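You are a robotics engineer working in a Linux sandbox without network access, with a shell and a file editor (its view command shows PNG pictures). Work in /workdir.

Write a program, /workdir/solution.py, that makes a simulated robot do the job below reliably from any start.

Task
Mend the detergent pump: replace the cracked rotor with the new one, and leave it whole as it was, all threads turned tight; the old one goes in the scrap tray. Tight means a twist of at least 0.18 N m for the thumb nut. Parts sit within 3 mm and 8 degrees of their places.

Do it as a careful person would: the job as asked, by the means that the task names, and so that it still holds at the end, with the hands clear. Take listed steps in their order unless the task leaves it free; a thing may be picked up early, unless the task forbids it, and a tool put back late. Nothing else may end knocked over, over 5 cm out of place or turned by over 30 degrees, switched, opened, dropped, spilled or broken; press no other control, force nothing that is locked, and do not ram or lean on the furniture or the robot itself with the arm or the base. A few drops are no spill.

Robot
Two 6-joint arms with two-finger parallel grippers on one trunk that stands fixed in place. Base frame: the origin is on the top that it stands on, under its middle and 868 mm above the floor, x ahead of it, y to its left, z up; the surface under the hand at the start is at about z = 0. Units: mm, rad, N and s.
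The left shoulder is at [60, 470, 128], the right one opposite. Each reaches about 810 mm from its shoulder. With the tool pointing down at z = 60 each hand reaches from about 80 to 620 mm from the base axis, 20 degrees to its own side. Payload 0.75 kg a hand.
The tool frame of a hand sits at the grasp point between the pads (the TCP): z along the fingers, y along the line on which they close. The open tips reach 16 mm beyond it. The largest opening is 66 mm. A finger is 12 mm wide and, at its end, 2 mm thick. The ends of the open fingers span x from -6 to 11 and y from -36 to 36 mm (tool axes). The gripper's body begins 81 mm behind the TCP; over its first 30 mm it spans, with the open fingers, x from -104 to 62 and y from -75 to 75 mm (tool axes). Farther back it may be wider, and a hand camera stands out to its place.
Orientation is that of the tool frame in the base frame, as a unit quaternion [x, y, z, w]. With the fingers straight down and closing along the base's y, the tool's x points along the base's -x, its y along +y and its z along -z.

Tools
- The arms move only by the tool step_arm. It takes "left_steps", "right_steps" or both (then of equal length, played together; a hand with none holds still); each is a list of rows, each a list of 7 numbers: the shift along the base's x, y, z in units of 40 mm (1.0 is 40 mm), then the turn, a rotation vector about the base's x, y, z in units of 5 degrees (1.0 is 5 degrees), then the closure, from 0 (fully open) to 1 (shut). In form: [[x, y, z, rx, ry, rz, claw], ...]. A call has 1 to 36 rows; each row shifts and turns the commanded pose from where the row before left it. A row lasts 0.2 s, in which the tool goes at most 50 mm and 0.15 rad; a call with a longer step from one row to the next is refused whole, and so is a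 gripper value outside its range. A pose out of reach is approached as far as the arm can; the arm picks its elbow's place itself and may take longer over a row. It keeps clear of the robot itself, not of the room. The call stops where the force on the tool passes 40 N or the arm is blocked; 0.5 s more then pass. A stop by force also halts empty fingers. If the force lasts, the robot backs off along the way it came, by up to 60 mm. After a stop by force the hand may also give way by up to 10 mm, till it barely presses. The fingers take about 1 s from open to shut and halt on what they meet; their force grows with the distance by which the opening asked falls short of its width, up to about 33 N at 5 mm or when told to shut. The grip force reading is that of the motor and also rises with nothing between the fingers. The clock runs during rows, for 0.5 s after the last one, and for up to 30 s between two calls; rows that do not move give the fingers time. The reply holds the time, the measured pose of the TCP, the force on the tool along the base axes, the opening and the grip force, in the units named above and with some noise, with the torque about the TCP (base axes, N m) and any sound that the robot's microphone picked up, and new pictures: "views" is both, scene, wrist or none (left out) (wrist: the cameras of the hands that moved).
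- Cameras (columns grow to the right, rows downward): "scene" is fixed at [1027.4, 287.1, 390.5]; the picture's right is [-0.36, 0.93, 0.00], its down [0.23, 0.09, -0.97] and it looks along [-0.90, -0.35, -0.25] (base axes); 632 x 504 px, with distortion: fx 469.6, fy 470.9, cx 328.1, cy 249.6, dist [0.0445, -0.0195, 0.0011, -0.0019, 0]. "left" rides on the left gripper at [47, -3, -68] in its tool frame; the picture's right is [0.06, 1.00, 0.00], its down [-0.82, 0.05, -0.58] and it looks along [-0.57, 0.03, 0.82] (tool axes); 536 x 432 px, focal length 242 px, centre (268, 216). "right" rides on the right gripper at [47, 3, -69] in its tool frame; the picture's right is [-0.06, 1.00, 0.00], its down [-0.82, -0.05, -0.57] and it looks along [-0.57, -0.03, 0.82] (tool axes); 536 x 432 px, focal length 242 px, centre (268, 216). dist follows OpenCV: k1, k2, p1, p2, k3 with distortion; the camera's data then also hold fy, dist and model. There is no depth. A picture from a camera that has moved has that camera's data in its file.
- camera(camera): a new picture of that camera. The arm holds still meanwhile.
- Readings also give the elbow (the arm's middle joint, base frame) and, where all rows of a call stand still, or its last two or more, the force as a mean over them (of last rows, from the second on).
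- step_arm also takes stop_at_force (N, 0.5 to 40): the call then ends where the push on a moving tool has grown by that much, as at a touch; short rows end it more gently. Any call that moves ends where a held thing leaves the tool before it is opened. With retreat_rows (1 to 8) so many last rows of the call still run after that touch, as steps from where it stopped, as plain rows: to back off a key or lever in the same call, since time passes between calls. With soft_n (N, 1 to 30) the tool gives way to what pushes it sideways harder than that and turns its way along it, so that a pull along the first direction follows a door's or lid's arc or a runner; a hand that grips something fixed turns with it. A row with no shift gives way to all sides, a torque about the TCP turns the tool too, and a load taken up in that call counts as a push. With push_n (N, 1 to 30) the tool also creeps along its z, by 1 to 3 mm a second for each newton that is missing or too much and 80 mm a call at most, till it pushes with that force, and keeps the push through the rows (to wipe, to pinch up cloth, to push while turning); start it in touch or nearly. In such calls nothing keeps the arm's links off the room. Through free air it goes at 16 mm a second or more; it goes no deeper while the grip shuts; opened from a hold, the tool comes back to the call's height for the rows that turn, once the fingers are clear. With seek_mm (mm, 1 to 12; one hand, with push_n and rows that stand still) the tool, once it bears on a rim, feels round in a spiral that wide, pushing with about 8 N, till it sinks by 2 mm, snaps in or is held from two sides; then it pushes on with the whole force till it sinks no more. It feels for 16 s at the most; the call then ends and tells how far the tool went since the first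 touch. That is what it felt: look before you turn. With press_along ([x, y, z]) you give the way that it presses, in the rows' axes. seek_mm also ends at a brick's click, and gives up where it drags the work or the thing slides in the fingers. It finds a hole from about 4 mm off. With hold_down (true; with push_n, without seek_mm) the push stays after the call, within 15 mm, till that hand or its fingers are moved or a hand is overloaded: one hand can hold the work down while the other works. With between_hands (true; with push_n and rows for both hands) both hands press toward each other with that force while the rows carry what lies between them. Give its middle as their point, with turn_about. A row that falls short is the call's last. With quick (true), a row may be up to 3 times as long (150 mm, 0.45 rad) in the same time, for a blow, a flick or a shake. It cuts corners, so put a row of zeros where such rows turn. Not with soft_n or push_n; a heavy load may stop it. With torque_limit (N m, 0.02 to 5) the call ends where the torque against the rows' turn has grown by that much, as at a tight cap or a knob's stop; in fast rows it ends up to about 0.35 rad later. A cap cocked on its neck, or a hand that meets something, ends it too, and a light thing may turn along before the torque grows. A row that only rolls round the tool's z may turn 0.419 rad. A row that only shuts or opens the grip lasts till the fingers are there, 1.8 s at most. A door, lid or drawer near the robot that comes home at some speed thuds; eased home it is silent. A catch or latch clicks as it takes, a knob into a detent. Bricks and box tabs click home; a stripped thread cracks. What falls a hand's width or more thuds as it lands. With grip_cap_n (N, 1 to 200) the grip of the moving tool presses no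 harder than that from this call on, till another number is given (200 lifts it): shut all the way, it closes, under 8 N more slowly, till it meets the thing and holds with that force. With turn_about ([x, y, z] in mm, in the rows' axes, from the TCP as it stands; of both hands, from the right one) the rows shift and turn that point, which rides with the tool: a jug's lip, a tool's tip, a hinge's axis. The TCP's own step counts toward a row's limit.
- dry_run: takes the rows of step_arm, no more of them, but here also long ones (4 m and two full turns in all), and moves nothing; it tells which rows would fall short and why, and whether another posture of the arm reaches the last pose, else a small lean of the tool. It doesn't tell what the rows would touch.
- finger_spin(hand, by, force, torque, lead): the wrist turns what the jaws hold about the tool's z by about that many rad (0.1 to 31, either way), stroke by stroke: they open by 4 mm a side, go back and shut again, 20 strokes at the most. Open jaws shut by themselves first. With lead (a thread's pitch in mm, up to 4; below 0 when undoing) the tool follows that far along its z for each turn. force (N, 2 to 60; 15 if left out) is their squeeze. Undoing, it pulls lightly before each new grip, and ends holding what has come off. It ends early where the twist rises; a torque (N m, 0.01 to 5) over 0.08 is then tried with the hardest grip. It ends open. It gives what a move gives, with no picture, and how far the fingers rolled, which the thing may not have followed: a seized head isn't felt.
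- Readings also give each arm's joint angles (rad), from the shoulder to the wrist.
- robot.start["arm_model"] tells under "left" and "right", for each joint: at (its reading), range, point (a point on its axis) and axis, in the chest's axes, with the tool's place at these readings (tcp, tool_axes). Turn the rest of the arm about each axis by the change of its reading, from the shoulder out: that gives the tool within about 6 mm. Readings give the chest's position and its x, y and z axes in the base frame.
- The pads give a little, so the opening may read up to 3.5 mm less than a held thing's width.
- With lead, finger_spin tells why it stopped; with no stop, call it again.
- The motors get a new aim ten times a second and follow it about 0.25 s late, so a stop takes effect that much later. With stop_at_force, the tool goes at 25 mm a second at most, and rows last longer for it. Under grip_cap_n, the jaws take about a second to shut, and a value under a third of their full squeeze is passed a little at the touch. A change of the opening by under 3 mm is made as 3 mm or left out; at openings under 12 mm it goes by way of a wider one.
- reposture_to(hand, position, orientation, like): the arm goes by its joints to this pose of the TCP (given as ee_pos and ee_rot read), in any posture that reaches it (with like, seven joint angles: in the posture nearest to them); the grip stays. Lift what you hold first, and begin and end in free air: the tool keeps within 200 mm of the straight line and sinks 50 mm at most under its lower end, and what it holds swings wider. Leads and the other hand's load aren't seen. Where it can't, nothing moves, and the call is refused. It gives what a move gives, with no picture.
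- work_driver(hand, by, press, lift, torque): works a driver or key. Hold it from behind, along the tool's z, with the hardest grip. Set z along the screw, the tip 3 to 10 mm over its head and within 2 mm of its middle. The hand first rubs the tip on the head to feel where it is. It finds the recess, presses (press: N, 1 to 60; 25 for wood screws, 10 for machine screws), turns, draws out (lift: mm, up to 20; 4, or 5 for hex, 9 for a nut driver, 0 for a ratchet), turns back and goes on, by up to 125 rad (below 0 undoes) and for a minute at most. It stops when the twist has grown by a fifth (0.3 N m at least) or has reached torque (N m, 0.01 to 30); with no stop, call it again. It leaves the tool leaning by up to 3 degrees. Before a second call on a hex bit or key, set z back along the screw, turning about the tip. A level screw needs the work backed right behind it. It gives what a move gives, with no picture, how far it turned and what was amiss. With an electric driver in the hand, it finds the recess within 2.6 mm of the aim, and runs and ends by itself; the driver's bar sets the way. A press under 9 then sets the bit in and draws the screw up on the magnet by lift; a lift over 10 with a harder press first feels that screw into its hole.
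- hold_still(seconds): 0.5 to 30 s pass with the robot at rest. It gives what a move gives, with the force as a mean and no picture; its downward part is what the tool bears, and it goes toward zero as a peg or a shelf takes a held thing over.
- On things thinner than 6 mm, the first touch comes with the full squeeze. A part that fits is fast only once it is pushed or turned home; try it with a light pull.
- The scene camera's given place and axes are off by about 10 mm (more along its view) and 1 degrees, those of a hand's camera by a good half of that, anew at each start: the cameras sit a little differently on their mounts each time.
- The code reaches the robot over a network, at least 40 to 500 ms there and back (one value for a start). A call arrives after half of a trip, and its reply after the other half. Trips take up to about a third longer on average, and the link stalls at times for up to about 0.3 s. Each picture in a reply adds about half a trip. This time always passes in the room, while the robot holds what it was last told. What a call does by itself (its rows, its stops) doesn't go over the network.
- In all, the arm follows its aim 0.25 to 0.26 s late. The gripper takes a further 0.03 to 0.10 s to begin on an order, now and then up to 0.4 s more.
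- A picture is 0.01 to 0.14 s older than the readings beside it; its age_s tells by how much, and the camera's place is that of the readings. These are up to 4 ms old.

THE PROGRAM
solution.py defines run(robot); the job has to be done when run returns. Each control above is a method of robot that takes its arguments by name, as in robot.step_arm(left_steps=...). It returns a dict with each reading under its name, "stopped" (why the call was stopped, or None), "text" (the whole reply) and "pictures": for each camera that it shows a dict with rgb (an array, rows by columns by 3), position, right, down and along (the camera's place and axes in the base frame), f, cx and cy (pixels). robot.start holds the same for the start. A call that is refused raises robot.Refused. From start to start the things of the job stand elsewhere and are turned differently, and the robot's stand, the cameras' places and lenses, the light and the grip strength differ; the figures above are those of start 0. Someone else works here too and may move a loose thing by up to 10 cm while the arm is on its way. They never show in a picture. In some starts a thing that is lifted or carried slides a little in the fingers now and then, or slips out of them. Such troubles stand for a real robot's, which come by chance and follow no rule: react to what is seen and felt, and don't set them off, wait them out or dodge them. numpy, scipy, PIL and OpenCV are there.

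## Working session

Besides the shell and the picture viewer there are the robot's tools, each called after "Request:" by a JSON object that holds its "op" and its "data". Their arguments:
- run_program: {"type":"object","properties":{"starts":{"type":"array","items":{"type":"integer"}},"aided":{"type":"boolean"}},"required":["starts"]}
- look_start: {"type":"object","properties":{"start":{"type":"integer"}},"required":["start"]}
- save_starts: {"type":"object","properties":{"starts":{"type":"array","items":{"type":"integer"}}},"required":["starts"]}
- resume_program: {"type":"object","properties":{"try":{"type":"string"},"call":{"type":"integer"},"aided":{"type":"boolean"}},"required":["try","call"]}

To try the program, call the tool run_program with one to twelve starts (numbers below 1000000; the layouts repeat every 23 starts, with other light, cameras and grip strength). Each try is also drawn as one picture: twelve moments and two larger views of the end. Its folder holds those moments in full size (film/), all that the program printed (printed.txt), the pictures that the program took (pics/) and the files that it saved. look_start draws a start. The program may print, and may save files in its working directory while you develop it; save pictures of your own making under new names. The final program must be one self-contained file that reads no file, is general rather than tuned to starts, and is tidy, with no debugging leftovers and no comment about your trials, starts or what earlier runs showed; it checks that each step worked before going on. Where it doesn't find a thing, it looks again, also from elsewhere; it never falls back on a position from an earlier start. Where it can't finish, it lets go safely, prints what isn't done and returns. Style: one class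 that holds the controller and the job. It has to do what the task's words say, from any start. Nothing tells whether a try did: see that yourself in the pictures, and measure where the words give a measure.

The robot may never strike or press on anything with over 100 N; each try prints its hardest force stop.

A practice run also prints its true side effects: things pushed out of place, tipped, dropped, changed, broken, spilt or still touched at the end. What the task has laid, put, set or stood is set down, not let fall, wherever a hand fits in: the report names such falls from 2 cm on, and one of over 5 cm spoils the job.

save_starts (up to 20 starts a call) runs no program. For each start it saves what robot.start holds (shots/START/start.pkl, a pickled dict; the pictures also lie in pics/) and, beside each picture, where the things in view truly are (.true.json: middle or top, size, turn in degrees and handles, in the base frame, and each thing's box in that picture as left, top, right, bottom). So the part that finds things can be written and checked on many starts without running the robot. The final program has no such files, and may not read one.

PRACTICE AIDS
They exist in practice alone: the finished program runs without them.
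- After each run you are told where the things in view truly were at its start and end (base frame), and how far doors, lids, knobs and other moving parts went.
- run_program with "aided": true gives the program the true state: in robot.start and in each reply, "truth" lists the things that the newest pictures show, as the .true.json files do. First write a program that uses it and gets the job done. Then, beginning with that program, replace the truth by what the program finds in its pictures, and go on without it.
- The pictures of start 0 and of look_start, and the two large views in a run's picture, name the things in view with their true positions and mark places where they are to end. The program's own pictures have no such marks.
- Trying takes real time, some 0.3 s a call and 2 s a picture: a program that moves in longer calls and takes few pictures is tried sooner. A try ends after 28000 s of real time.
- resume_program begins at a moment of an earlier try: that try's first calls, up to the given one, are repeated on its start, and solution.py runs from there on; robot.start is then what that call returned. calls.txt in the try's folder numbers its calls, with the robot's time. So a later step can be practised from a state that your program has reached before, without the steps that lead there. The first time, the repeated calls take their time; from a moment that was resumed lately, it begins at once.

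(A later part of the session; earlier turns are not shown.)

```bash
cd /workdir && ls && ls dev runs && wc -l dev/*.py && cat dev/vis.py
```

```text
dev
pics
runs
shots
solution.py
start0
tab.py
dev:
a1.py
ba.pkl
base.py
build.py
dbg.py
e1.py
e2.py
e3.py
e4.py
e5.py
e6.py
eng.py
f1.py
f2.py
fing.py
g1.py
g2.py
g3.py
g4.py
g5.py
geo.py
h1.py
job.py
kin.py
kin_core.py
last.sh
mont.py
poses4.pkl
shapes.py
sol.py
t1.py
t2.py
vis.py
zoom.py

runs:
002_start1
004_start4
005_start4
006_start4
007_start4
008_start4
009_start2
009_start23
009_start6
009_start9
010_start2
010_start4
010_start6
010_start9
011_start4
012_start2
012_start4
012_start6
012_start9
    15 dev/a1.py
    70 dev/base.py
    14 dev/build.py
    20 dev/dbg.py
    14 dev/e1.py
    13 dev/e2.py
    13 dev/e3.py
    26 dev/e4.py
    50 dev/e5.py
    22 dev/e6.py
    93 dev/eng.py
    46 dev/f1.py
    68 dev/f2.py
    31 dev/fing.py
    12 dev/g1.py
    11 dev/g2.py
    24 dev/g3.py
    17 dev/g4.py
    11 dev/g5.py
    72 dev/geo.py
    42 dev/h1.py
   760 dev/job.py
    28 dev/kin.py
    19 dev/kin_core.py
    19 dev/mont.py
    40 dev/shapes.py
  1064 dev/sol.py
    12 dev/t1.py
    15 dev/t2.py
   307 dev/vis.py
    11 dev/zoom.py
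  2959 total
import cv2
import numpy as np
from scipy.ndimage import gaussian_filter1d
from scipy.spatial.transform import Rotation


# ---------------------------------------------------------------- poses (4 x 4, mm)

def pose(position=(0, 0, 0), turn=(0, 0, 0)):
    frame = np.eye(4)
    frame[:3, :3] = cv2.Rodrigues(np.array(turn, float))[0]
    frame[:3, 3] = position
    return frame


def inverse(frame):
    return np.linalg.inv(frame)


def carried(frame, points):
    return np.asarray(points, float) @ frame[:3, :3].T + frame[:3, 3]


def nudged(frame, change):
    """Shifts a frame and turns it about its own origin, both in the parent's axes."""
    moved = pose(frame[:3, 3] + change[:3], change[3:6])
    moved[:3, :3] = moved[:3, :3] @ frame[:3, :3]
    return moved


def gap(frame, base):
    """The change with which nudged() takes base to frame."""
    turn = Rotation.from_matrix(frame[:3, :3] @ base[:3, :3].T).as_rotvec()
    return np.r_[frame[:3, 3] - base[:3, 3], turn]


def raised(frame, height):
    return pose((0, 0, height)) @ frame


def heading(frame):
    """The yaw of a level thing or of a hand that points down."""
    return np.arctan2(-frame[0, 1], frame[1, 1])


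def wrapped(angle, period=2 * np.pi):
    return (angle + period / 2) % period - period / 2


def hand_at(position, yaw):
    return pose(position, (0, 0, yaw)) @ pose(turn=(0, np.pi, 0))


# ---------------------------------------------------------------- shapes
# A shape is a list of convex parts (points, colour channels), from back to front.
# A part's outline is sought where its channels fall off outward; without channels it only hides.

def slab(size_x, size_y, corner, heights, centre=(0, 0)):
    angles = np.linspace(0, np.pi / 2, 11)
    arc = np.c_[np.cos(angles), np.sin(angles)] * corner + (size_x / 2 - corner, size_y / 2 - corner)
    ring = np.vstack([arc * signs for signs in ((1, 1), (1, -1), (-1, 1), (-1, -1))]) + centre
    return np.vstack([np.c_[ring, np.full(len(ring), z)] for z in heights])


def disc(radius, heights, centre=(0, 0)):
    return slab(2 * radius, 2 * radius, radius, heights, centre)


def rounded_box(size_x, size_y, height, edge):
    insets = [(edge * (1 - np.cos(a)), edge * (1 - np.sin(a))) for a in np.linspace(0, np.pi / 2, 5)]
    return np.vstack([slab(size_x - 2 * side, size_y - 2 * side, edge - side, (top, height - top))
                      for side, top in insets])


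def finger_shape(opening):
    parts = []
    for side in (-1, 1):
        tip = np.array([(9.05, side * (opening / 2 + 0.1), 16), (-1.65, side * (opening / 2 + 0.1), 16)])
        back = np.array([(0.19, side * 0.47, -1), (-0.365, side * 0.097, -1)])
        parts.append((np.vstack([tip, tip + 26 * back]), ('dark',)))
        parts.append((np.vstack([tip + 24 * back, tip + 62 * back]), ()))
    return parts


def rotor_shape(colour):
    return [(disc(6.1, (0.5, 10.2), (0, -16.05)), ('grey',)),
            (disc(6.1, (0.5, 10.2), (0, 16.05)), ('grey',)),
            (rounded_box(16.6, 28.4, 11.5, 0.8), (colour,)),
            (np.vstack([disc(7.05, (11.5, 27.3)), disc(6.4, (28,))]), (colour,))]


def pump_shape(has_rotor, has_cover, nut_studs):
    parts = [(slab(24, 164, 1, (0, 3.1)), ('blue',)), (rounded_box(89.7, 119.7, 50.3, 4.2), ('blue',))]
    if not has_cover:
        parts.append((disc(27.85, (50.3, 63.7)), ('pale',)))
        parts += [(disc(6.85, (50.3, 64), (0, stud)), ('pale',)) for stud in STUDS]
    parts += [(slab(30, 7, 1, (53, 60), (-28, side)), ()) for side in (-14, 14)]
    if has_cover:
        parts.append((slab(56.2, 110, 12.4, (64, 74)), ('pale', 'cyan')))
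    if has_rotor:
        parts.append((disc(7, (74 if has_cover else 60, 78)), ()))
    else:
        parts.append((slab(7.45, 7.45, 0.7, (60.7,)), ('bright',)))
    for stud in STUDS:
        if stud in nut_studs:
            parts.append((disc(13, (80, 98), (0, stud)), ()))
        else:
            parts.append((disc(3, (64, 80), (0, stud)), ()))
            parts.append((disc(2.1, (82.1,), (0, stud)), ('bright',)))
    return parts


STUDS = (-42, 42)
NUT_SHAPE = [(disc(7.5, (0, 7)), ('dark',)),
             (np.vstack([disc(12.3, (7.5, 14.1)), disc(10.75, (16,))]), ('dark',)),
             (disc(3.37, (16,)), ('hole',))]
COVER_SHAPE = [(slab(56.2, 110, 12.4, (0, 10)), ('pale', 'cyan'))]
TRAY_SHAPE = [(slab(100, 80, 7, (0, 25)), ('red',))]

# size: of the bounding box; period: after which yaw it looks the same; colour: how its pixels are told;
# width: between the fingers; opening: of the fingers around it; base: its foot in the tool frame.
THINGS = {
    'nut': {'shape': NUT_SHAPE, 'size': (26, 26, 16), 'period': 0, 'colour': 'black',
            'width': 25, 'opening': 44, 'base': (0, 0, 20)},
    'cover': {'shape': COVER_SHAPE, 'size': (56, 110, 10), 'period': np.pi, 'colour': 'misty',
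              'width': 56, 'opening': 66, 'base': (3, 0, 17.5)},
    'old rotor': {'shape': rotor_shape('orange'), 'size': (17, 44, 28), 'period': np.pi, 'colour': 'orange',
                  'width': 14, 'opening': 30, 'base': (2.5, 0, 31)},
    'new rotor': {'shape': rotor_shape('green'), 'size': (17, 44, 28), 'period': np.pi, 'colour': 'green',
                  'width': 14, 'opening': 30, 'base': (2.5, 0, 31)},
    'tray': {'shape': TRAY_SHAPE, 'size': (100, 80, 25), 'period': np.pi, 'colour': 'red'},
}


# ---------------------------------------------------------------- pictures

def colour_gains(rgb):
    """The factors that make the bare table grey."""
    pixels = rgb[:200:4, ::4].reshape(-1, 3).astype(np.float32)
    plain = (pixels.min(1) > 0.65 * pixels.max(1)) & (pixels.min(1) > 70) & (pixels.max(1) < 245)
    if plain.sum() < 100:
        return np.ones(3, np.float32)
    return 1 / np.median(pixels[plain] / pixels[plain].mean(1, keepdims=True), 0)


def make_view(picture, gains):
    """A picture's lens and its colour channels."""
    red, green, blue = cv2.split(picture['rgb'].astype(np.float32) * gains)
    grey = (red + green + blue) / 3
    return {'focal': picture['f'], 'centre': np.array([picture['cx'], picture['cy']]) - 0.5,
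            'size': np.array(grey.shape[::-1]), 'rgb': cv2.GaussianBlur(cv2.merge([red, green, blue]), (0, 0), 1),
            'bright': grey, 'dark': -grey, 'hole': -grey, 'grey': -green, 'blue': -red, 'cyan': -red,
            'pale': red - blue, 'orange': red - blue, 'green': green - (red + blue) / 2, 'red': red - green,
            'blueness': (blue - red) / (blue + red + 20)}


def colour_mask(view, colour):
    red, green, blue = cv2.split(view['rgb'] + 10)
    most, least = view['rgb'].max(2) + 10, view['rgb'].min(2) + 10
    table = np.percentile(most[:200], 65)
    if colour == 'blue':
        return (blue > 1.5 * red) & (blue > 1.15 * green)
    if colour == 'green':
        return (green > 1.22 * red) & (green > 1.15 * blue)
    if colour == 'red':
        return (red > 1.7 * green) & (green < 1.25 * blue)
    if colour == 'orange':
        return (red > 1.15 * green) & (green > 1.2 * blue)
    if colour == 'black':
        return (most < 0.52 * table) & (least > 0.75 * most)
    if colour == 'misty':
        return (blue > 1.07 * red) & (blue < 1.4 * red) & (green > 1.04 * red) & (most > 0.45 * table)
    smooth = cv2.GaussianBlur(view['bright'], (0, 0), 1.5)
    return (least > 0.8 * most) & (most > 0.4 * table) & (np.hypot(*np.gradient(smooth)) < 6)


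def blobs(view, mask):
    """The pixels of each patch of a mask that the hand doesn't hide."""
    mask = mask.astype(np.uint8)
    for polygon in view['hidden']:
        cv2.fillConvexPoly(mask, np.round(polygon).astype(np.int32), 0)
    count, labels, stats, _ = cv2.connectedComponentsWithStats(cv2.morphologyEx(mask, cv2.MORPH_OPEN, np.ones((3, 3))))
    return [np.argwhere(labels == label)[:, ::-1] for label in range(1, count) if stats[label, cv2.CC_STAT_AREA] > 25]


def on_level(view, pixels, height):
    """Where the rays through these pixels meet a level plane."""
    rays = np.c_[(pixels - view['centre']) / view['focal'], np.ones(len(pixels))] @ view['camera'][:3, :3].T
    eye = view['camera'][:3, 3]
    return eye + rays * (height - eye[2]) / np.minimum(rays[:, 2:], -0.05)


def patch_of(view, pixels, height):
    """A blob laid on a level plane: a frame at its middle with y along it, its breadth and its length."""
    middle, sides, angle = cv2.minAreaRect(on_level(view, pixels, height)[:, :2].astype(np.float32))
    yaw = np.radians(angle) + (np.pi / 2 if sides[0] > sides[1] else 0)
    return pose((*middle, 0), (0, 0, wrapped(yaw, np.pi))), min(sides), max(sides)


def project(view, points):
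    return view['centre'] + view['focal'] * points[:, :2] / np.maximum(points[:, 2:], 5)


def hull(pixels):
    """The indices of the convex hull, ordered so that outward() points out of it."""
    return cv2.convexHull(pixels.astype(np.float32), returnPoints=False)[:, 0]


def outward(polygon):
    sides = np.roll(polygon, -1, 0) - polygon
    lengths = np.linalg.norm(sides, axis=1) + 1e-9
    return np.c_[sides[:, 1], -sides[:, 0]] / lengths[:, None], lengths


def silhouettes(view, shape, frame):
    """The polygon of each part of a shape whose frame is given in the camera's."""
    pixels = [project(view, carried(frame, points)) for points, _ in shape]
    return [part[hull(part)] for part in pixels]


def covered(polygon, pixels, margin=1.5):
    normals, _ = outward(polygon)
    return (pixels @ normals.T - (polygon * normals).sum(1) < margin).all(1)


def outline(view, points, frame):
    """Samples along a part's outline: its own points, their pixels and their outward normals."""
    seen = carried(frame, points)
    order = hull(project(view, seen))
    normals, lengths = outward(project(view, seen[order]))
    ends = np.cumsum(lengths)
    count = int(np.clip(ends[-1] / 4, 12, 150))
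    along = (np.arange(count) + 0.5) * ends[-1] / count
    side = np.searchsorted(ends, along)
    first, second = points[order[side]], points[np.roll(order, -1)[side]]
    samples = second + (first - second) * ((ends[side] - along) / lengths[side])[:, None]
    seen = carried(frame, samples)
    pixels = project(view, seen)
    shown = (seen[:, 2] > 20) & (pixels > 3).all(1) & (pixels < view['size'] - 4).all(1)
    return samples[shown], pixels[shown], normals[side][shown]


def find_edges(view, channels, pixels, normals, reach):
    """The best edge within reach pixels along each normal, and whether there is one."""
    steps = np.arange(-reach - 3, reach + 3.01, 0.5)
    grid = (pixels[:, None] + normals[:, None] * steps[:, None]).astype(np.float32)

    def profile(name):
        return cv2.remap(view[name], grid[..., 0], grid[..., 1], cv2.INTER_LINEAR, None, cv2.BORDER_REPLICATE)

    fall = np.max([-2 * gaussian_filter1d(profile(name), 1.6, order=1) for name in channels], 0)
    inner = fall[:, 6:-6]
    peak = (inner >= fall[:, 5:-7]) & (inner > fall[:, 7:-5]) & (inner > 2.5)
    if channels == ('blue',):
        blueness = profile('blueness')
        peak &= (blueness[:, :-12] > 0.17) & (blueness[:, 12:] < 0.08)
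    merit = peak * np.sqrt(np.abs(inner)) * np.exp(-0.5 * (steps[6:-6] / reach) ** 2)
    best = merit.argmax(1) + 6
    before, top, after = (fall[np.arange(len(pixels)), best + k] for k in (-1, 0, 1))
    offset = steps[best] + 0.25 * np.clip((before - after) / np.minimum(before - 2 * top + after, -1e-6), -1, 1)
    return pixels + normals * offset[:, None], merit.max(1) > 0


def match_shape(view, shape, frame, hidden, reach):
    """Pairs the visible outline of a shape with edges in the picture."""
    polygons = silhouettes(view, shape, frame)
    pairs, visible = [np.zeros((0, 7))], 0
    for index, (points, channels) in enumerate(shape):
        if not channels:
            continue
        samples, pixels, normals = outline(view, points, frame)
        free = np.ones(len(pixels), bool)
        for polygon in hidden + [polygons[other] for other, part in enumerate(shape)
                                 if other > index or (other < index and part[1] == channels)]:
            free &= ~covered(polygon, pixels)
        if free.any():
            edges, found = find_edges(view, channels, pixels[free], normals[free], reach)
            pairs.append(np.c_[samples[free], edges, normals[free]][found])
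            visible += free.sum()
    pairs = np.vstack(pairs)
    return pairs[:, :3], pairs[:, 3:5], pairs[:, 5:], visible


def fit_shape(view, shape, frame_of, prior, covariance, reaches, hidden=(), start=None):
    """Fits the numbers from which frame_of() makes a shape's frame in the camera's.

    Returns them, their covariance, the number of outline samples that lie on edges, and their share.
    """
    numbers = np.array(prior if start is None else start, float)
    weight = np.linalg.inv(covariance)
    for reach in reaches:
        frame = frame_of(numbers)
        chain = np.array([gap(frame_of(numbers + step), frame) for step in np.eye(len(numbers)) * 1e-4]).T / 1e-4
        samples, edges, normals, visible = match_shape(view, shape, frame, list(hidden), reach)
        for scale in reach / np.array([2, 3, 4, 5]):
            frame = frame_of(numbers)
            seen = carried(frame, samples)
            miss = ((project(view, seen) - edges) * normals).sum(1)
            depth = np.maximum(seen[:, 2:], 5)
            slope = np.c_[normals, -(normals * seen[:, :2]).sum(1) / depth[:, 0]] * view['focal'] / depth
            jacobian = np.c_[slope, np.cross(seen - frame[:3, 3], slope)] @ chain
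            trust = 1 / (1 + (miss / max(scale, 0.8)) ** 2) ** 2
            normal = jacobian.T @ (jacobian * trust[:, None]) + weight
            numbers = numbers - np.linalg.solve(normal, jacobian.T @ (trust * miss) + weight @ (numbers - prior))
    good = int((np.abs(miss) < 1.2).sum())
    view['debug'] = view.get('debug', [])[-400:] + [(shape, frame, list(hidden), samples, edges, normals, miss)]  #D
    return numbers, np.linalg.inv(normal), good, good / max(visible, 1)
```

```bash
cd /workdir && sed -n 1,420p dev/job.py
```

```text
# ---------------------------------------------------------------- the arm and the job

JOINTS = [0, 1, 3, 4, 5, 6]                                     # the places of the six joints in a reading
DEAD_BAND = np.array([6.5, 8.5, 7.5, 3.5, 3.5, 6]) / 1000       # rad by which friction holds each joint back
STIFFNESS = np.array([5, 5, 5, 1, 1, 1])                        # of the joints, relative
ROLL_RANGE = 2.85                                               # rad to either side for the last joint
FULL_OPENING = 66
CRUISE = 105                                                    # mm: nothing on or near the pump is as high
ROTOR_SEAT, COVER_SEAT, NUT_SEAT, TRAY_FLOOR = 50, 64, 74, 4
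PITCH = 1.0
LOOKOUTS = ((250, -45), (440, -60), (330, -85), (420, -25), (250, -5), (160, -65), (460, -85))   # mm, degrees

# What the filter holds: the error of the hand's readings, that of the camera's mount, and the pump's place.
HAND, MOUNT, PUMP = slice(0, 6), slice(6, 12), slice(12, 15)


def spread(*sigmas):
    return np.diag(np.square(np.array(sigmas, float)))


def hand_points(opening):
    """Points on the fingers, the camera and the gripper's body, in the tool frame."""
    fingers = [(x + slope * back, side * (opening / 2 + 2 + 0.47 * min(back, 50)), 16 - back)
               for back in range(0, 90, 12) for side in (-1, 1) for x, slope in ((9, 0.19), (-2, -0.365))]
    camera = [(x, y, -58) for x in (35, 60) for y in (-15, 15)]
    body = [(x, y, -81) for x in (-104, -50, 0, 62) for y in (-75, -25, 25, 75)]
    return np.array(fingers + camera + body, float)


def footprint(name, margin=0):
    """A grid over a thing's foot, in its own frame."""
    reach_x, reach_y = np.array(THINGS[name]['size'][:2]) / 2 + margin
    return np.array([(x, y, 0) for x in np.linspace(-reach_x, reach_x, 9) for y in np.linspace(-reach_y, reach_y, 13)])


def clearance(points, boxes):
    """The least distance from the points to boxes, each a level frame at its foot and a size."""
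    least = np.inf
    for frame, size in boxes:
        local = carried(inverse(frame), points) - (0, 0, size[2] / 2)
        beyond = np.abs(local) - np.array(size) / 2
        least = min(least, (np.linalg.norm(np.maximum(beyond, 0), axis=1) + np.minimum(beyond.max(1), 0)).min())
    return least


class PumpRepair:
    """Changes the pump's rotor with the left arm and its camera. A step that fails raises RuntimeError."""

    def __init__(self, robot):
        self.robot = robot
        self.reading = robot.start
        model = robot.start['arm_model']['left']
        chest = np.array(robot.start['chest position'])
        self.model_angles = np.array(model['at'])[JOINTS]
        self.pivots = np.array(model['point'])[JOINTS] + chest
        self.axes = np.array(model['axis'])[JOINTS]
        self.axes /= np.linalg.norm(self.axes, axis=1, keepdims=True)
        self.ranges = np.array(model['range'])[JOINTS]
        self.model_tool = pose(model['tcp'] + chest, Rotation.from_matrix(np.transpose(model['tool_axes'])).as_rotvec())
        self.joints = np.array(robot.start['left_joint angles'])[JOINTS]
        read = self.read_pose()
        self.joints = self.solve(read)
        self.command = self.solve(hand_at(read[:3, 3], heading(read)))
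        self.lag = self.command - self.joints       # the command less the place where a joint rests, mid-band
        self.rest = self.command.copy()             # the command that holds the present goal
        self.claw = 0.0

        picture = robot.start['pictures']['left']
        axes = np.c_[picture['right'], picture['down'], picture['along']]
        self.given_mount = inverse(read) @ pose(picture['position'], Rotation.from_matrix(axes).as_rotvec())
        self.gains = None
        self.state = np.zeros(15)
        self.doubt = spread(0.3, 0.3, 3, 0.06, 0.06, 0.06, 7, 7, 9, 0.012, 0.012, 0.012, 25, 25, 0.2)
        self.last_look = read
        self.camera_known = self.pump_known = False

        self.has_rotor = self.has_cover = True
        self.nuts_on = {stud: 0.0 for stud in STUDS}    # how far each nut on the pump stands above its seat
        self.loose = []                                 # (name, place) of the things that lie about
        self.held = self.hold = None                    # the thing in the hand, and its frame in the tool's
        self.log, self.t0 = [], 0  #D

    def note(self, *words):  #D
        fmt = lambda w: np.array2string(np.asarray(w, float), precision=2, suppress_small=True, max_line_width=300) if isinstance(w, (np.ndarray, float, np.floating)) else str(w)  #D
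        with open('notes.txt', 'a') as f:  #D
            f.write(f"{len(self.log):4d} {self.reading['t']:6.1f} " + ' '.join(fmt(w) for w in words) + '\n')  #D
    def show(self, frame):  #D
        local = inverse(self.pump()) @ frame  #D
        up = local[:3, 2] * np.sign(local[2, 2])  #D
        return np.r_[local[:3, 3], np.degrees([-up[1], up[0], heading(local)])]  #D

    # ------------------------------------------------------------ kinematics

    def read_pose(self):
        return pose(self.reading['left_ee_pos'], Rotation.from_quat(self.reading['left_ee_rot']).as_rotvec())

    def forward(self, joints):
        """The tool's frame at these joint angles, and the Jacobian."""
        frame, axes, pivots = np.eye(4), [], []
        for axis, pivot, angle in zip(self.axes, self.pivots, joints - self.model_angles):
            axes.append(frame[:3, :3] @ axis)
            pivots.append(carried(frame, pivot))
            frame = frame @ pose(pivot, axis * angle) @ pose(-pivot)
        frame = frame @ self.model_tool
        return frame, np.c_[np.cross(axes, frame[:3, 3] - np.array(pivots)), axes].T

    def solve(self, target):
        """The joint angles at which the tool is read at the target."""
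        joints = self.joints.copy()
        for _ in range(30):
            frame, jacobian = self.forward(joints)
            twist = (inverse(frame) @ target)[:2, 0]
            if abs(np.arctan2(twist[1], twist[0])) > 0.5:
                joints[5] += np.arctan2(twist[1], twist[0]) * np.sign(jacobian[3:, 5] @ frame[:3, 2])
                continue
            step = np.linalg.lstsq(jacobian, gap(target, frame), rcond=None)[0]
            joints += step / max(1, np.abs(step).max() / 0.3)
            if np.abs(step).max() < 1e-4:
                joints[5] = wrapped(joints[5])
                return joints
        raise RuntimeError('a place is out of reach')

    def hand(self):
        """Where the hand truly is."""
        return nudged(self.read_pose(), self.state[HAND])

    def mount(self):
        return nudged(self.given_mount, self.state[MOUNT])

    def pump(self, y=0, z=0):
        """The pump's frame, or one that lies so far along it and above the table."""
        x_pump, y_pump, yaw = self.state[PUMP]
        return pose((x_pump, y_pump, 0), (0, 0, yaw)) @ pose((0, y, z))

    def joints_for(self, target):
        return self.solve(nudged(target, -self.state[HAND]))

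    def bearing(self, frame):
        """How far from the shoulder a frame lies, and in which direction."""
        away = frame[:2, 3] - self.pivots[0, :2]
        return np.linalg.norm(away), np.arctan2(away[1], away[0])

    def outward(self, frame, distance):
        direction = self.bearing(frame)[1]
        return pose((distance * np.cos(direction), distance * np.sin(direction), 0)) @ frame

    def reaches(self, target):
        """Whether the arm gets to the target with some reach and turn to spare."""
        try:
            joints = self.joints_for(self.outward(target, 15))
        except RuntimeError:
            return False
        return bool(np.all((joints > self.ranges[:, 0] + 0.1) & (joints < self.ranges[:, 1] - 0.1)))

    def within_reach(self, target):
        """The target, or if that is too far off, the nearest pose on the way back to the shoulder."""
        for distance in range(0, 300, 15):
            if self.reaches(self.outward(target, -distance)):
                return self.outward(target, -distance)
        return target

    def rolled(self, target, roll):
        """The target, turned about the tool's z till the last joint stands at roll."""
        return target @ pose(turn=(0, 0, self.joints_for(target)[5] - roll))

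    def pressing(self, depth):
        """The change of the command that presses straight down, as a sinking by depth mm would."""
        lever = self.forward(self.joints)[1][2]
        return -depth * lever / STIFFNESS / (lever @ (lever / STIFFNESS))

    # ------------------------------------------------------------ motion

    def play(self, rows, **options):
        rows = [[float(value) for value in (*row[:3] / 40, *np.degrees(row[3:]) / 5, self.claw)] for row in rows]
        for first in range(0, len(rows), 36):
            self.reading = self.robot.step_arm(left_steps=rows[first:first + 36], **options)
            entry = {k: v for k, v in self.reading.items() if k not in ('pictures', 'text', 'truth')}  #D
            entry.update(extra=[l for l in self.reading['text'].split('\n') if not l.startswith(('t:', 'left', 'right_', 'chest'))], rows=len(rows), options=options, truth=self.reading.get('truth'))  #D
            self.log.append(entry)  #D
            if entry['extra'] or entry['stopped']: self.note('   !!', entry['stopped'], entry['extra'])  #D
            if self.reading['stopped']:
                break
        self.joints = self.solve(self.read_pose())

    def drive(self, command, pace=30, roll_pace=0.41, **options):
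        """Takes the commanded pose to that of these joint angles: a large roll first, then a straight line."""
        start, roll = self.forward(self.command)[0], command[5] - self.command[5]
        spins = int(np.ceil(abs(roll) / roll_pace)) if abs(roll) > 0.3 else 0
        rows = [np.r_[0, 0, 0, -start[:3, 2] * roll / spins] for _ in range(spins)]
        way = gap(self.forward(command)[0], start @ pose(turn=(0, 0, -roll if spins else 0)))
        count = int(np.ceil(max(np.linalg.norm(way[:3]) / pace, np.linalg.norm(way[3:]) / 0.14, 1)))
        rows += [way / count] * count
        before = self.joints
        self.play(rows, **options)
        if self.reading['stopped']:
            way = command - self.command
            command = self.command + way * np.clip((self.joints - before) @ way / (way @ way + 1e-12), 0, 1)
            self.rest = command
        self.command = command
        if self.reading['stopped'] and 'torque_limit' not in options:
            raise RuntimeError('the arm was stopped: ' + self.reading['stopped'])

    def move(self, target, tolerance=8.0, pace=30, tries=6):
        """Brings the hand to the target, making up for the joints' friction and learning how they sag."""
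        goal = self.joints_for(target)
        for _ in range(tries):
            need = goal - self.joints
            way = np.sign(need) * (np.abs(need) > 0.0008)
            self.rest = goal + self.lag
            self.drive(self.rest + way * DEAD_BAND, pace)
            self.lag += 0.6 * np.abs(way) * np.clip(goal - self.joints, -0.015, 0.015)
            miss = gap(self.hand(), target)
            self.note('      move', self.show(target), 'miss', miss[:3], np.degrees(miss[3:]), 'lag', self.lag * 1000, 'F', self.reading['left_contact_force'])  #D
            if np.linalg.norm(miss * (1, 1, 0.5, 30, 30, 15)) < tolerance:
                break
        self.rest = goal + self.lag
        if np.linalg.norm(miss[:3]) > tolerance + 12:
            raise RuntimeError('the hand did not get to its place')

    def touch(self, target, depth=0.0, pace=4):
        """Goes to the target where something may be in the way, and presses on; returns the height left over."""
        goal = self.joints_for(target)
        need = goal - self.joints
        self.rest = goal + self.lag + self.pressing(depth)
        self.drive(self.rest + np.clip(need / 0.004, -1, 1) * DEAD_BAND, pace)
        miss = gap(self.hand(), target)
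        self.note('    touch', self.show(target), depth, 'miss', miss[:3], np.degrees(miss[3:]), 'F', self.reading['left_contact_force'])  #D
        return miss[2]

    def wiggle(self, target, depth, size):
        """Presses toward the target while circling sideways, out to size mm and back; returns the height left."""
        goal = self.joints_for(target) + self.lag + self.pressing(depth)
        sideways = np.linalg.inv(self.forward(goal)[1])[:, :2]
        path = [self.command]
        for step, radius in enumerate(np.interp(np.arange(19), (0, 5, 11, 18), (0.3, 1, 1, 0))):
            change = sideways @ (np.cos(1.2 * step), np.sin(1.2 * step))
            path.append(goal + radius * (change * size + np.clip(change / 0.002, -1, 1) * DEAD_BAND))
        frames = [self.forward(joints)[0] for joints in path]
        self.play([gap(after, before) for before, after in zip(frames, frames[1:])])
        self.command = self.rest = goal
        miss = gap(self.hand(), target)
        self.note('    wiggle', depth, size, 'miss', miss[:3], np.degrees(miss[3:]), 'F', self.reading['left_contact_force'])  #D
        return miss[2]

    def set_fingers(self, opening, force=200):
        self.claw = 1 - opening / FULL_OPENING
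        self.drive(self.rest, grip_cap_n=force)
        self.drive(self.rest)
        self.note('    fingers', opening, '->', self.reading['left_width'], self.reading['left_finger_force'])  #D

    def rise(self, height):
        if height > 1:
            self.move(self.within_reach(raised(self.hand(), height)), tolerance=10, pace=20)

    def travel(self, target, tolerance=8.0):
        """Goes to the target over the top of the pump, unless it is close by."""
        hand = self.hand()
        level = CRUISE + (16 if self.held is None else max(16, self.hold[2, 3]))
        way = gap(target, hand)
        pace = 35 if self.held is None else 22
        if np.linalg.norm(way[:2]) > 12 or np.linalg.norm(way[3:]) > 0.25:
            self.rise(level - hand[2, 3] if hand[2, 3] < level - 6 else 0)
            if target[2, 3] < level:
                self.move(self.within_reach(raised(target, level - target[2, 3])), pace=pace)
        self.move(target, tolerance, pace)

    # ------------------------------------------------------------ seeing

    def look(self):
        """A picture from the hand's camera; the held thing and the pump in it update their estimates."""
        self.drive(self.rest, views='wrist')
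        picture = self.reading['pictures']['left']
        if self.gains is None:
            self.gains = colour_gains(picture['rgb'])
        view = make_view(picture, self.gains)
        fingers = finger_shape(self.reading['left_width'])
        if not self.camera_known:
            self.calibrate_camera(view, fingers)
        view['hidden'] = silhouettes(view, fingers, inverse(self.mount()))
        try:  #D
            if self.held: self.check_hold(view)  #D
        finally:  #D
            self.log[-1].update(held=self.held, hold=self.hold, state=self.state.copy(), doubt=self.doubt.copy(), flags=(self.has_rotor, self.has_cover, dict(self.nuts_on)), loose=list(self.loose))  #D
        if self.held:  #R
            self.check_hold(view)  #R
        way = gap(self.read_pose(), self.last_look)
        distance, turn = np.linalg.norm(way[:3]), np.linalg.norm(way[3:])
        self.doubt[HAND, HAND] += spread(*[0.25 + 0.007 * distance] * 3, *[0.002 + 4e-5 * distance + 0.001 * turn] * 3)
        self.last_look = self.read_pose()
        if self.pump_known:
            self.track_pump(view, (8, 5, 3, 2))
        view['camera'] = self.hand() @ self.mount()
        self.log[-1].update(state_after=self.state.copy())  #D
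        return view

    def calibrate_camera(self, view, fingers):
        """Finds from the fingers' outlines how the camera sits on its mount."""
        def frame_of(state):
            return inverse(nudged(self.given_mount, state[MOUNT]))

        fits = []
        for shift in ((0, 0), (6, 6), (6, -6), (-6, 6), (-6, -6)):
            start = self.state + np.r_[np.zeros(6), shift, np.zeros(7)]
            fits.append(fit_shape(view, fingers, frame_of, self.state, self.doubt, (30, 20, 12, 6, 3, 2), start=start))
        state, doubt, _, share = max(fits, key=lambda fit: fit[2])
        self.note('camera', state[MOUNT][:3], np.degrees(state[MOUNT][3:]), share)  #D
        if share > 0.85:
            self.state, self.doubt, self.camera_known = state, doubt, True

    def track_pump(self, view, reaches, least_share=0.5):
        """Corrects the estimate of the hand's pose by the pump's outlines; tells whether they were seen."""
        read = self.read_pose()

        def frame_of(state):
            camera = nudged(read, state[HAND]) @ nudged(self.given_mount, state[MOUNT])
            return inverse(camera) @ pose((*state[PUMP][:2], 0), (0, 0, state[PUMP][2]))

        shape = pump_shape(self.has_rotor, self.has_cover, self.nuts_on)
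        state, doubt, good, share = fit_shape(view, shape, frame_of, self.state, self.doubt, reaches, view['hidden'])
        self.note('    pump', good, share, 'err', state[:3], np.degrees(state[3:6]), 'hand', self.show(nudged(read, state[HAND])))  #D
        if good < 35 or share < least_share:
            return False
        self.state, self.doubt = state, doubt
        return True

    def spot_pump(self, view):
        """Looks for the pump anywhere in a picture."""
        for pixels in sorted(blobs(view, colour_mask(view, 'blue')), key=len, reverse=True)[:4]:
            patch, breadth, length = patch_of(view, pixels, 45)
            if not (60 < breadth < 140 and 90 < length < 200):
                continue
            for turn in (0, 0.2, -0.2, np.pi / 2):
                self.state[PUMP] = *patch[:2, 3], wrapped(heading(patch) + turn, np.pi)
                if self.track_pump(view, (20, 14, 9, 5, 3, 2), least_share=0.6):
                    return True
        return False

    def measure(self, view, name, guess, doubt, reaches=(10, 6, 3, 2), hidden=()):
        """Fits a thing's place near a guess; returns it with the count and the share of good outline samples."""
        to_camera = inverse(view['camera'])
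        change, _, good, share = fit_shape(view, THINGS[name]['shape'], lambda change: to_camera @ nudged(guess, change),
                                           np.zeros(6), doubt, reaches, view['hidden'] + list(hidden))
        self.note('    measure', name, self.show(nudged(guess, change)), good, share)  #D
        return nudged(guess, change), good, share

    def remeasure(self, view, name, place):
        """A loose thing's place if it is still about where it was, else None."""
        free_yaw = 0.2 if THINGS[name]['period'] else 1e-3
        place, good, share = self.measure(view, name, place, spread(8, 8, 1, 0.004, 0.004, free_yaw), (14, 9, 5, 3, 2),
                                          self.pump_outline(view))
        return place if good >= 20 and share > 0.55 else None

    def pump_outline(self, view):
        shape = pump_shape(self.has_rotor, self.has_cover, self.nuts_on)[1:]
        return silhouettes(view, shape, inverse(view['camera']) @ self.pump())

    def detect(self, view, name):
        """The places of all things of this name in a picture, the surest first."""
        thing = THINGS[name]
        short, long = sorted(thing['size'][:2])
        found = []
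        for pixels in blobs(view, colour_mask(view, thing['colour'])):
            patch, breadth, length = patch_of(view, pixels, thing['size'][2] / 2)
            distance = self.bearing(patch)[0]
            if not (0.45 * short < breadth < short + 35 and 0.45 * long < length < long + 35 and 110 < distance < 720):
                continue
            turns = np.arange(0, np.pi - 0.1, np.pi / 4) if thing['period'] else (0,)
            doubt = spread(15, 15, 1, 0.004, 0.004, 0.5 if thing['period'] else 1e-3)
            place, good, share = max((self.measure(view, name, patch @ pose(turn=(0, 0, turn)), doubt,
                                                   (16, 10, 6, 3, 2), self.pump_outline(view)) for turn in turns),
                                     key=lambda fit: fit[1])
            if good >= 15 and share > 0.6:
                found.append((share, place))
        return [place for _, place in sorted(found, key=lambda item: -item[0])]

    def check_hold(self, view):
        """Measures how the held thing sits in the fingers."""
        thing = THINGS[self.held]
        if abs(self.reading['left_width'] - thing['width']) > 4:
            raise RuntimeError(f'the {self.held} is not in the fingers')
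        to_camera = inverse(self.mount())
        free_yaw = 0.05 if 'rotor' in self.held else 0.005
        fits = [fit_shape(view, thing['shape'], lambda change: to_camera @ nudged(self.hold, change), np.zeros(6),
                          spread(shift, 0.3, shift, 0.006, tilt, free_yaw), reaches, view['hidden'])
                for shift, tilt, reaches in ((0.6, 0.01, (4, 3, 2)), (4, 0.12, (20, 12, 7, 4, 3, 2)))]
        change, _, good, share = fits[0] if fits[0][2] > 0.85 * fits[1][2] else fits[1]
        self.note('    hold', self.held, self.hold[:3, 3], [(f[2], round(f[3], 2), f[0][:3].round(1).tolist(), np.degrees(f[0][3:]).round(1).tolist()) for f in fits])  #D
        if share > 0.45:
            self.hold = nudged(self.hold, change)
        view['hidden'] = view['hidden'] + silhouettes(view, thing['shape'], to_camera @ self.hold)

    def is_bare(self, view, points):
        """Whether the picture shows empty table at these points."""
        pixels = project(view, carried(inverse(view['camera']), points))
        if (pixels < 0).any() or (pixels >= view['size']).any():
            return False
        region = np.zeros(view['size'][::-1], np.uint8)
        cv2.fillConvexPoly(region, pixels[hull(pixels)].astype(np.int32), 1)
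        for polygon in view['hidden']:
            cv2.fillConvexPoly(region, np.round(polygon).astype(np.int32), 0)
            cv2.polylines(region, [np.round(polygon).astype(np.int32)], True, 0, 13)
        self.note('    bare', colour_mask(view, 'table')[region > 0].mean(), region.sum())  #D
        return region.any() and colour_mask(view, 'table')[region > 0].mean() > 0.97

    # ------------------------------------------------------------ knowing where things are

    def survey(self):
        """Finds the pump, settles the camera's and the hand's errors on it, and finds the tray and the new rotor."""
        for target in self.lookouts():
            self.travel(target, tolerance=20)
            view = self.look()
            if self.camera_known and self.spot_pump(view):
                break
        else:
            raise RuntimeError('the pump was not found')
        self.pump_known = True
        for yaw, ahead in ((0, 50), (1.4, 20), (-1.5, 40), (-2.9, 10), (-0.7, 0)):
            self.travel(self.pump(z=160) @ pose(turn=(0, 0, yaw)) @ hand_at((ahead, 0, 0), 0))
```

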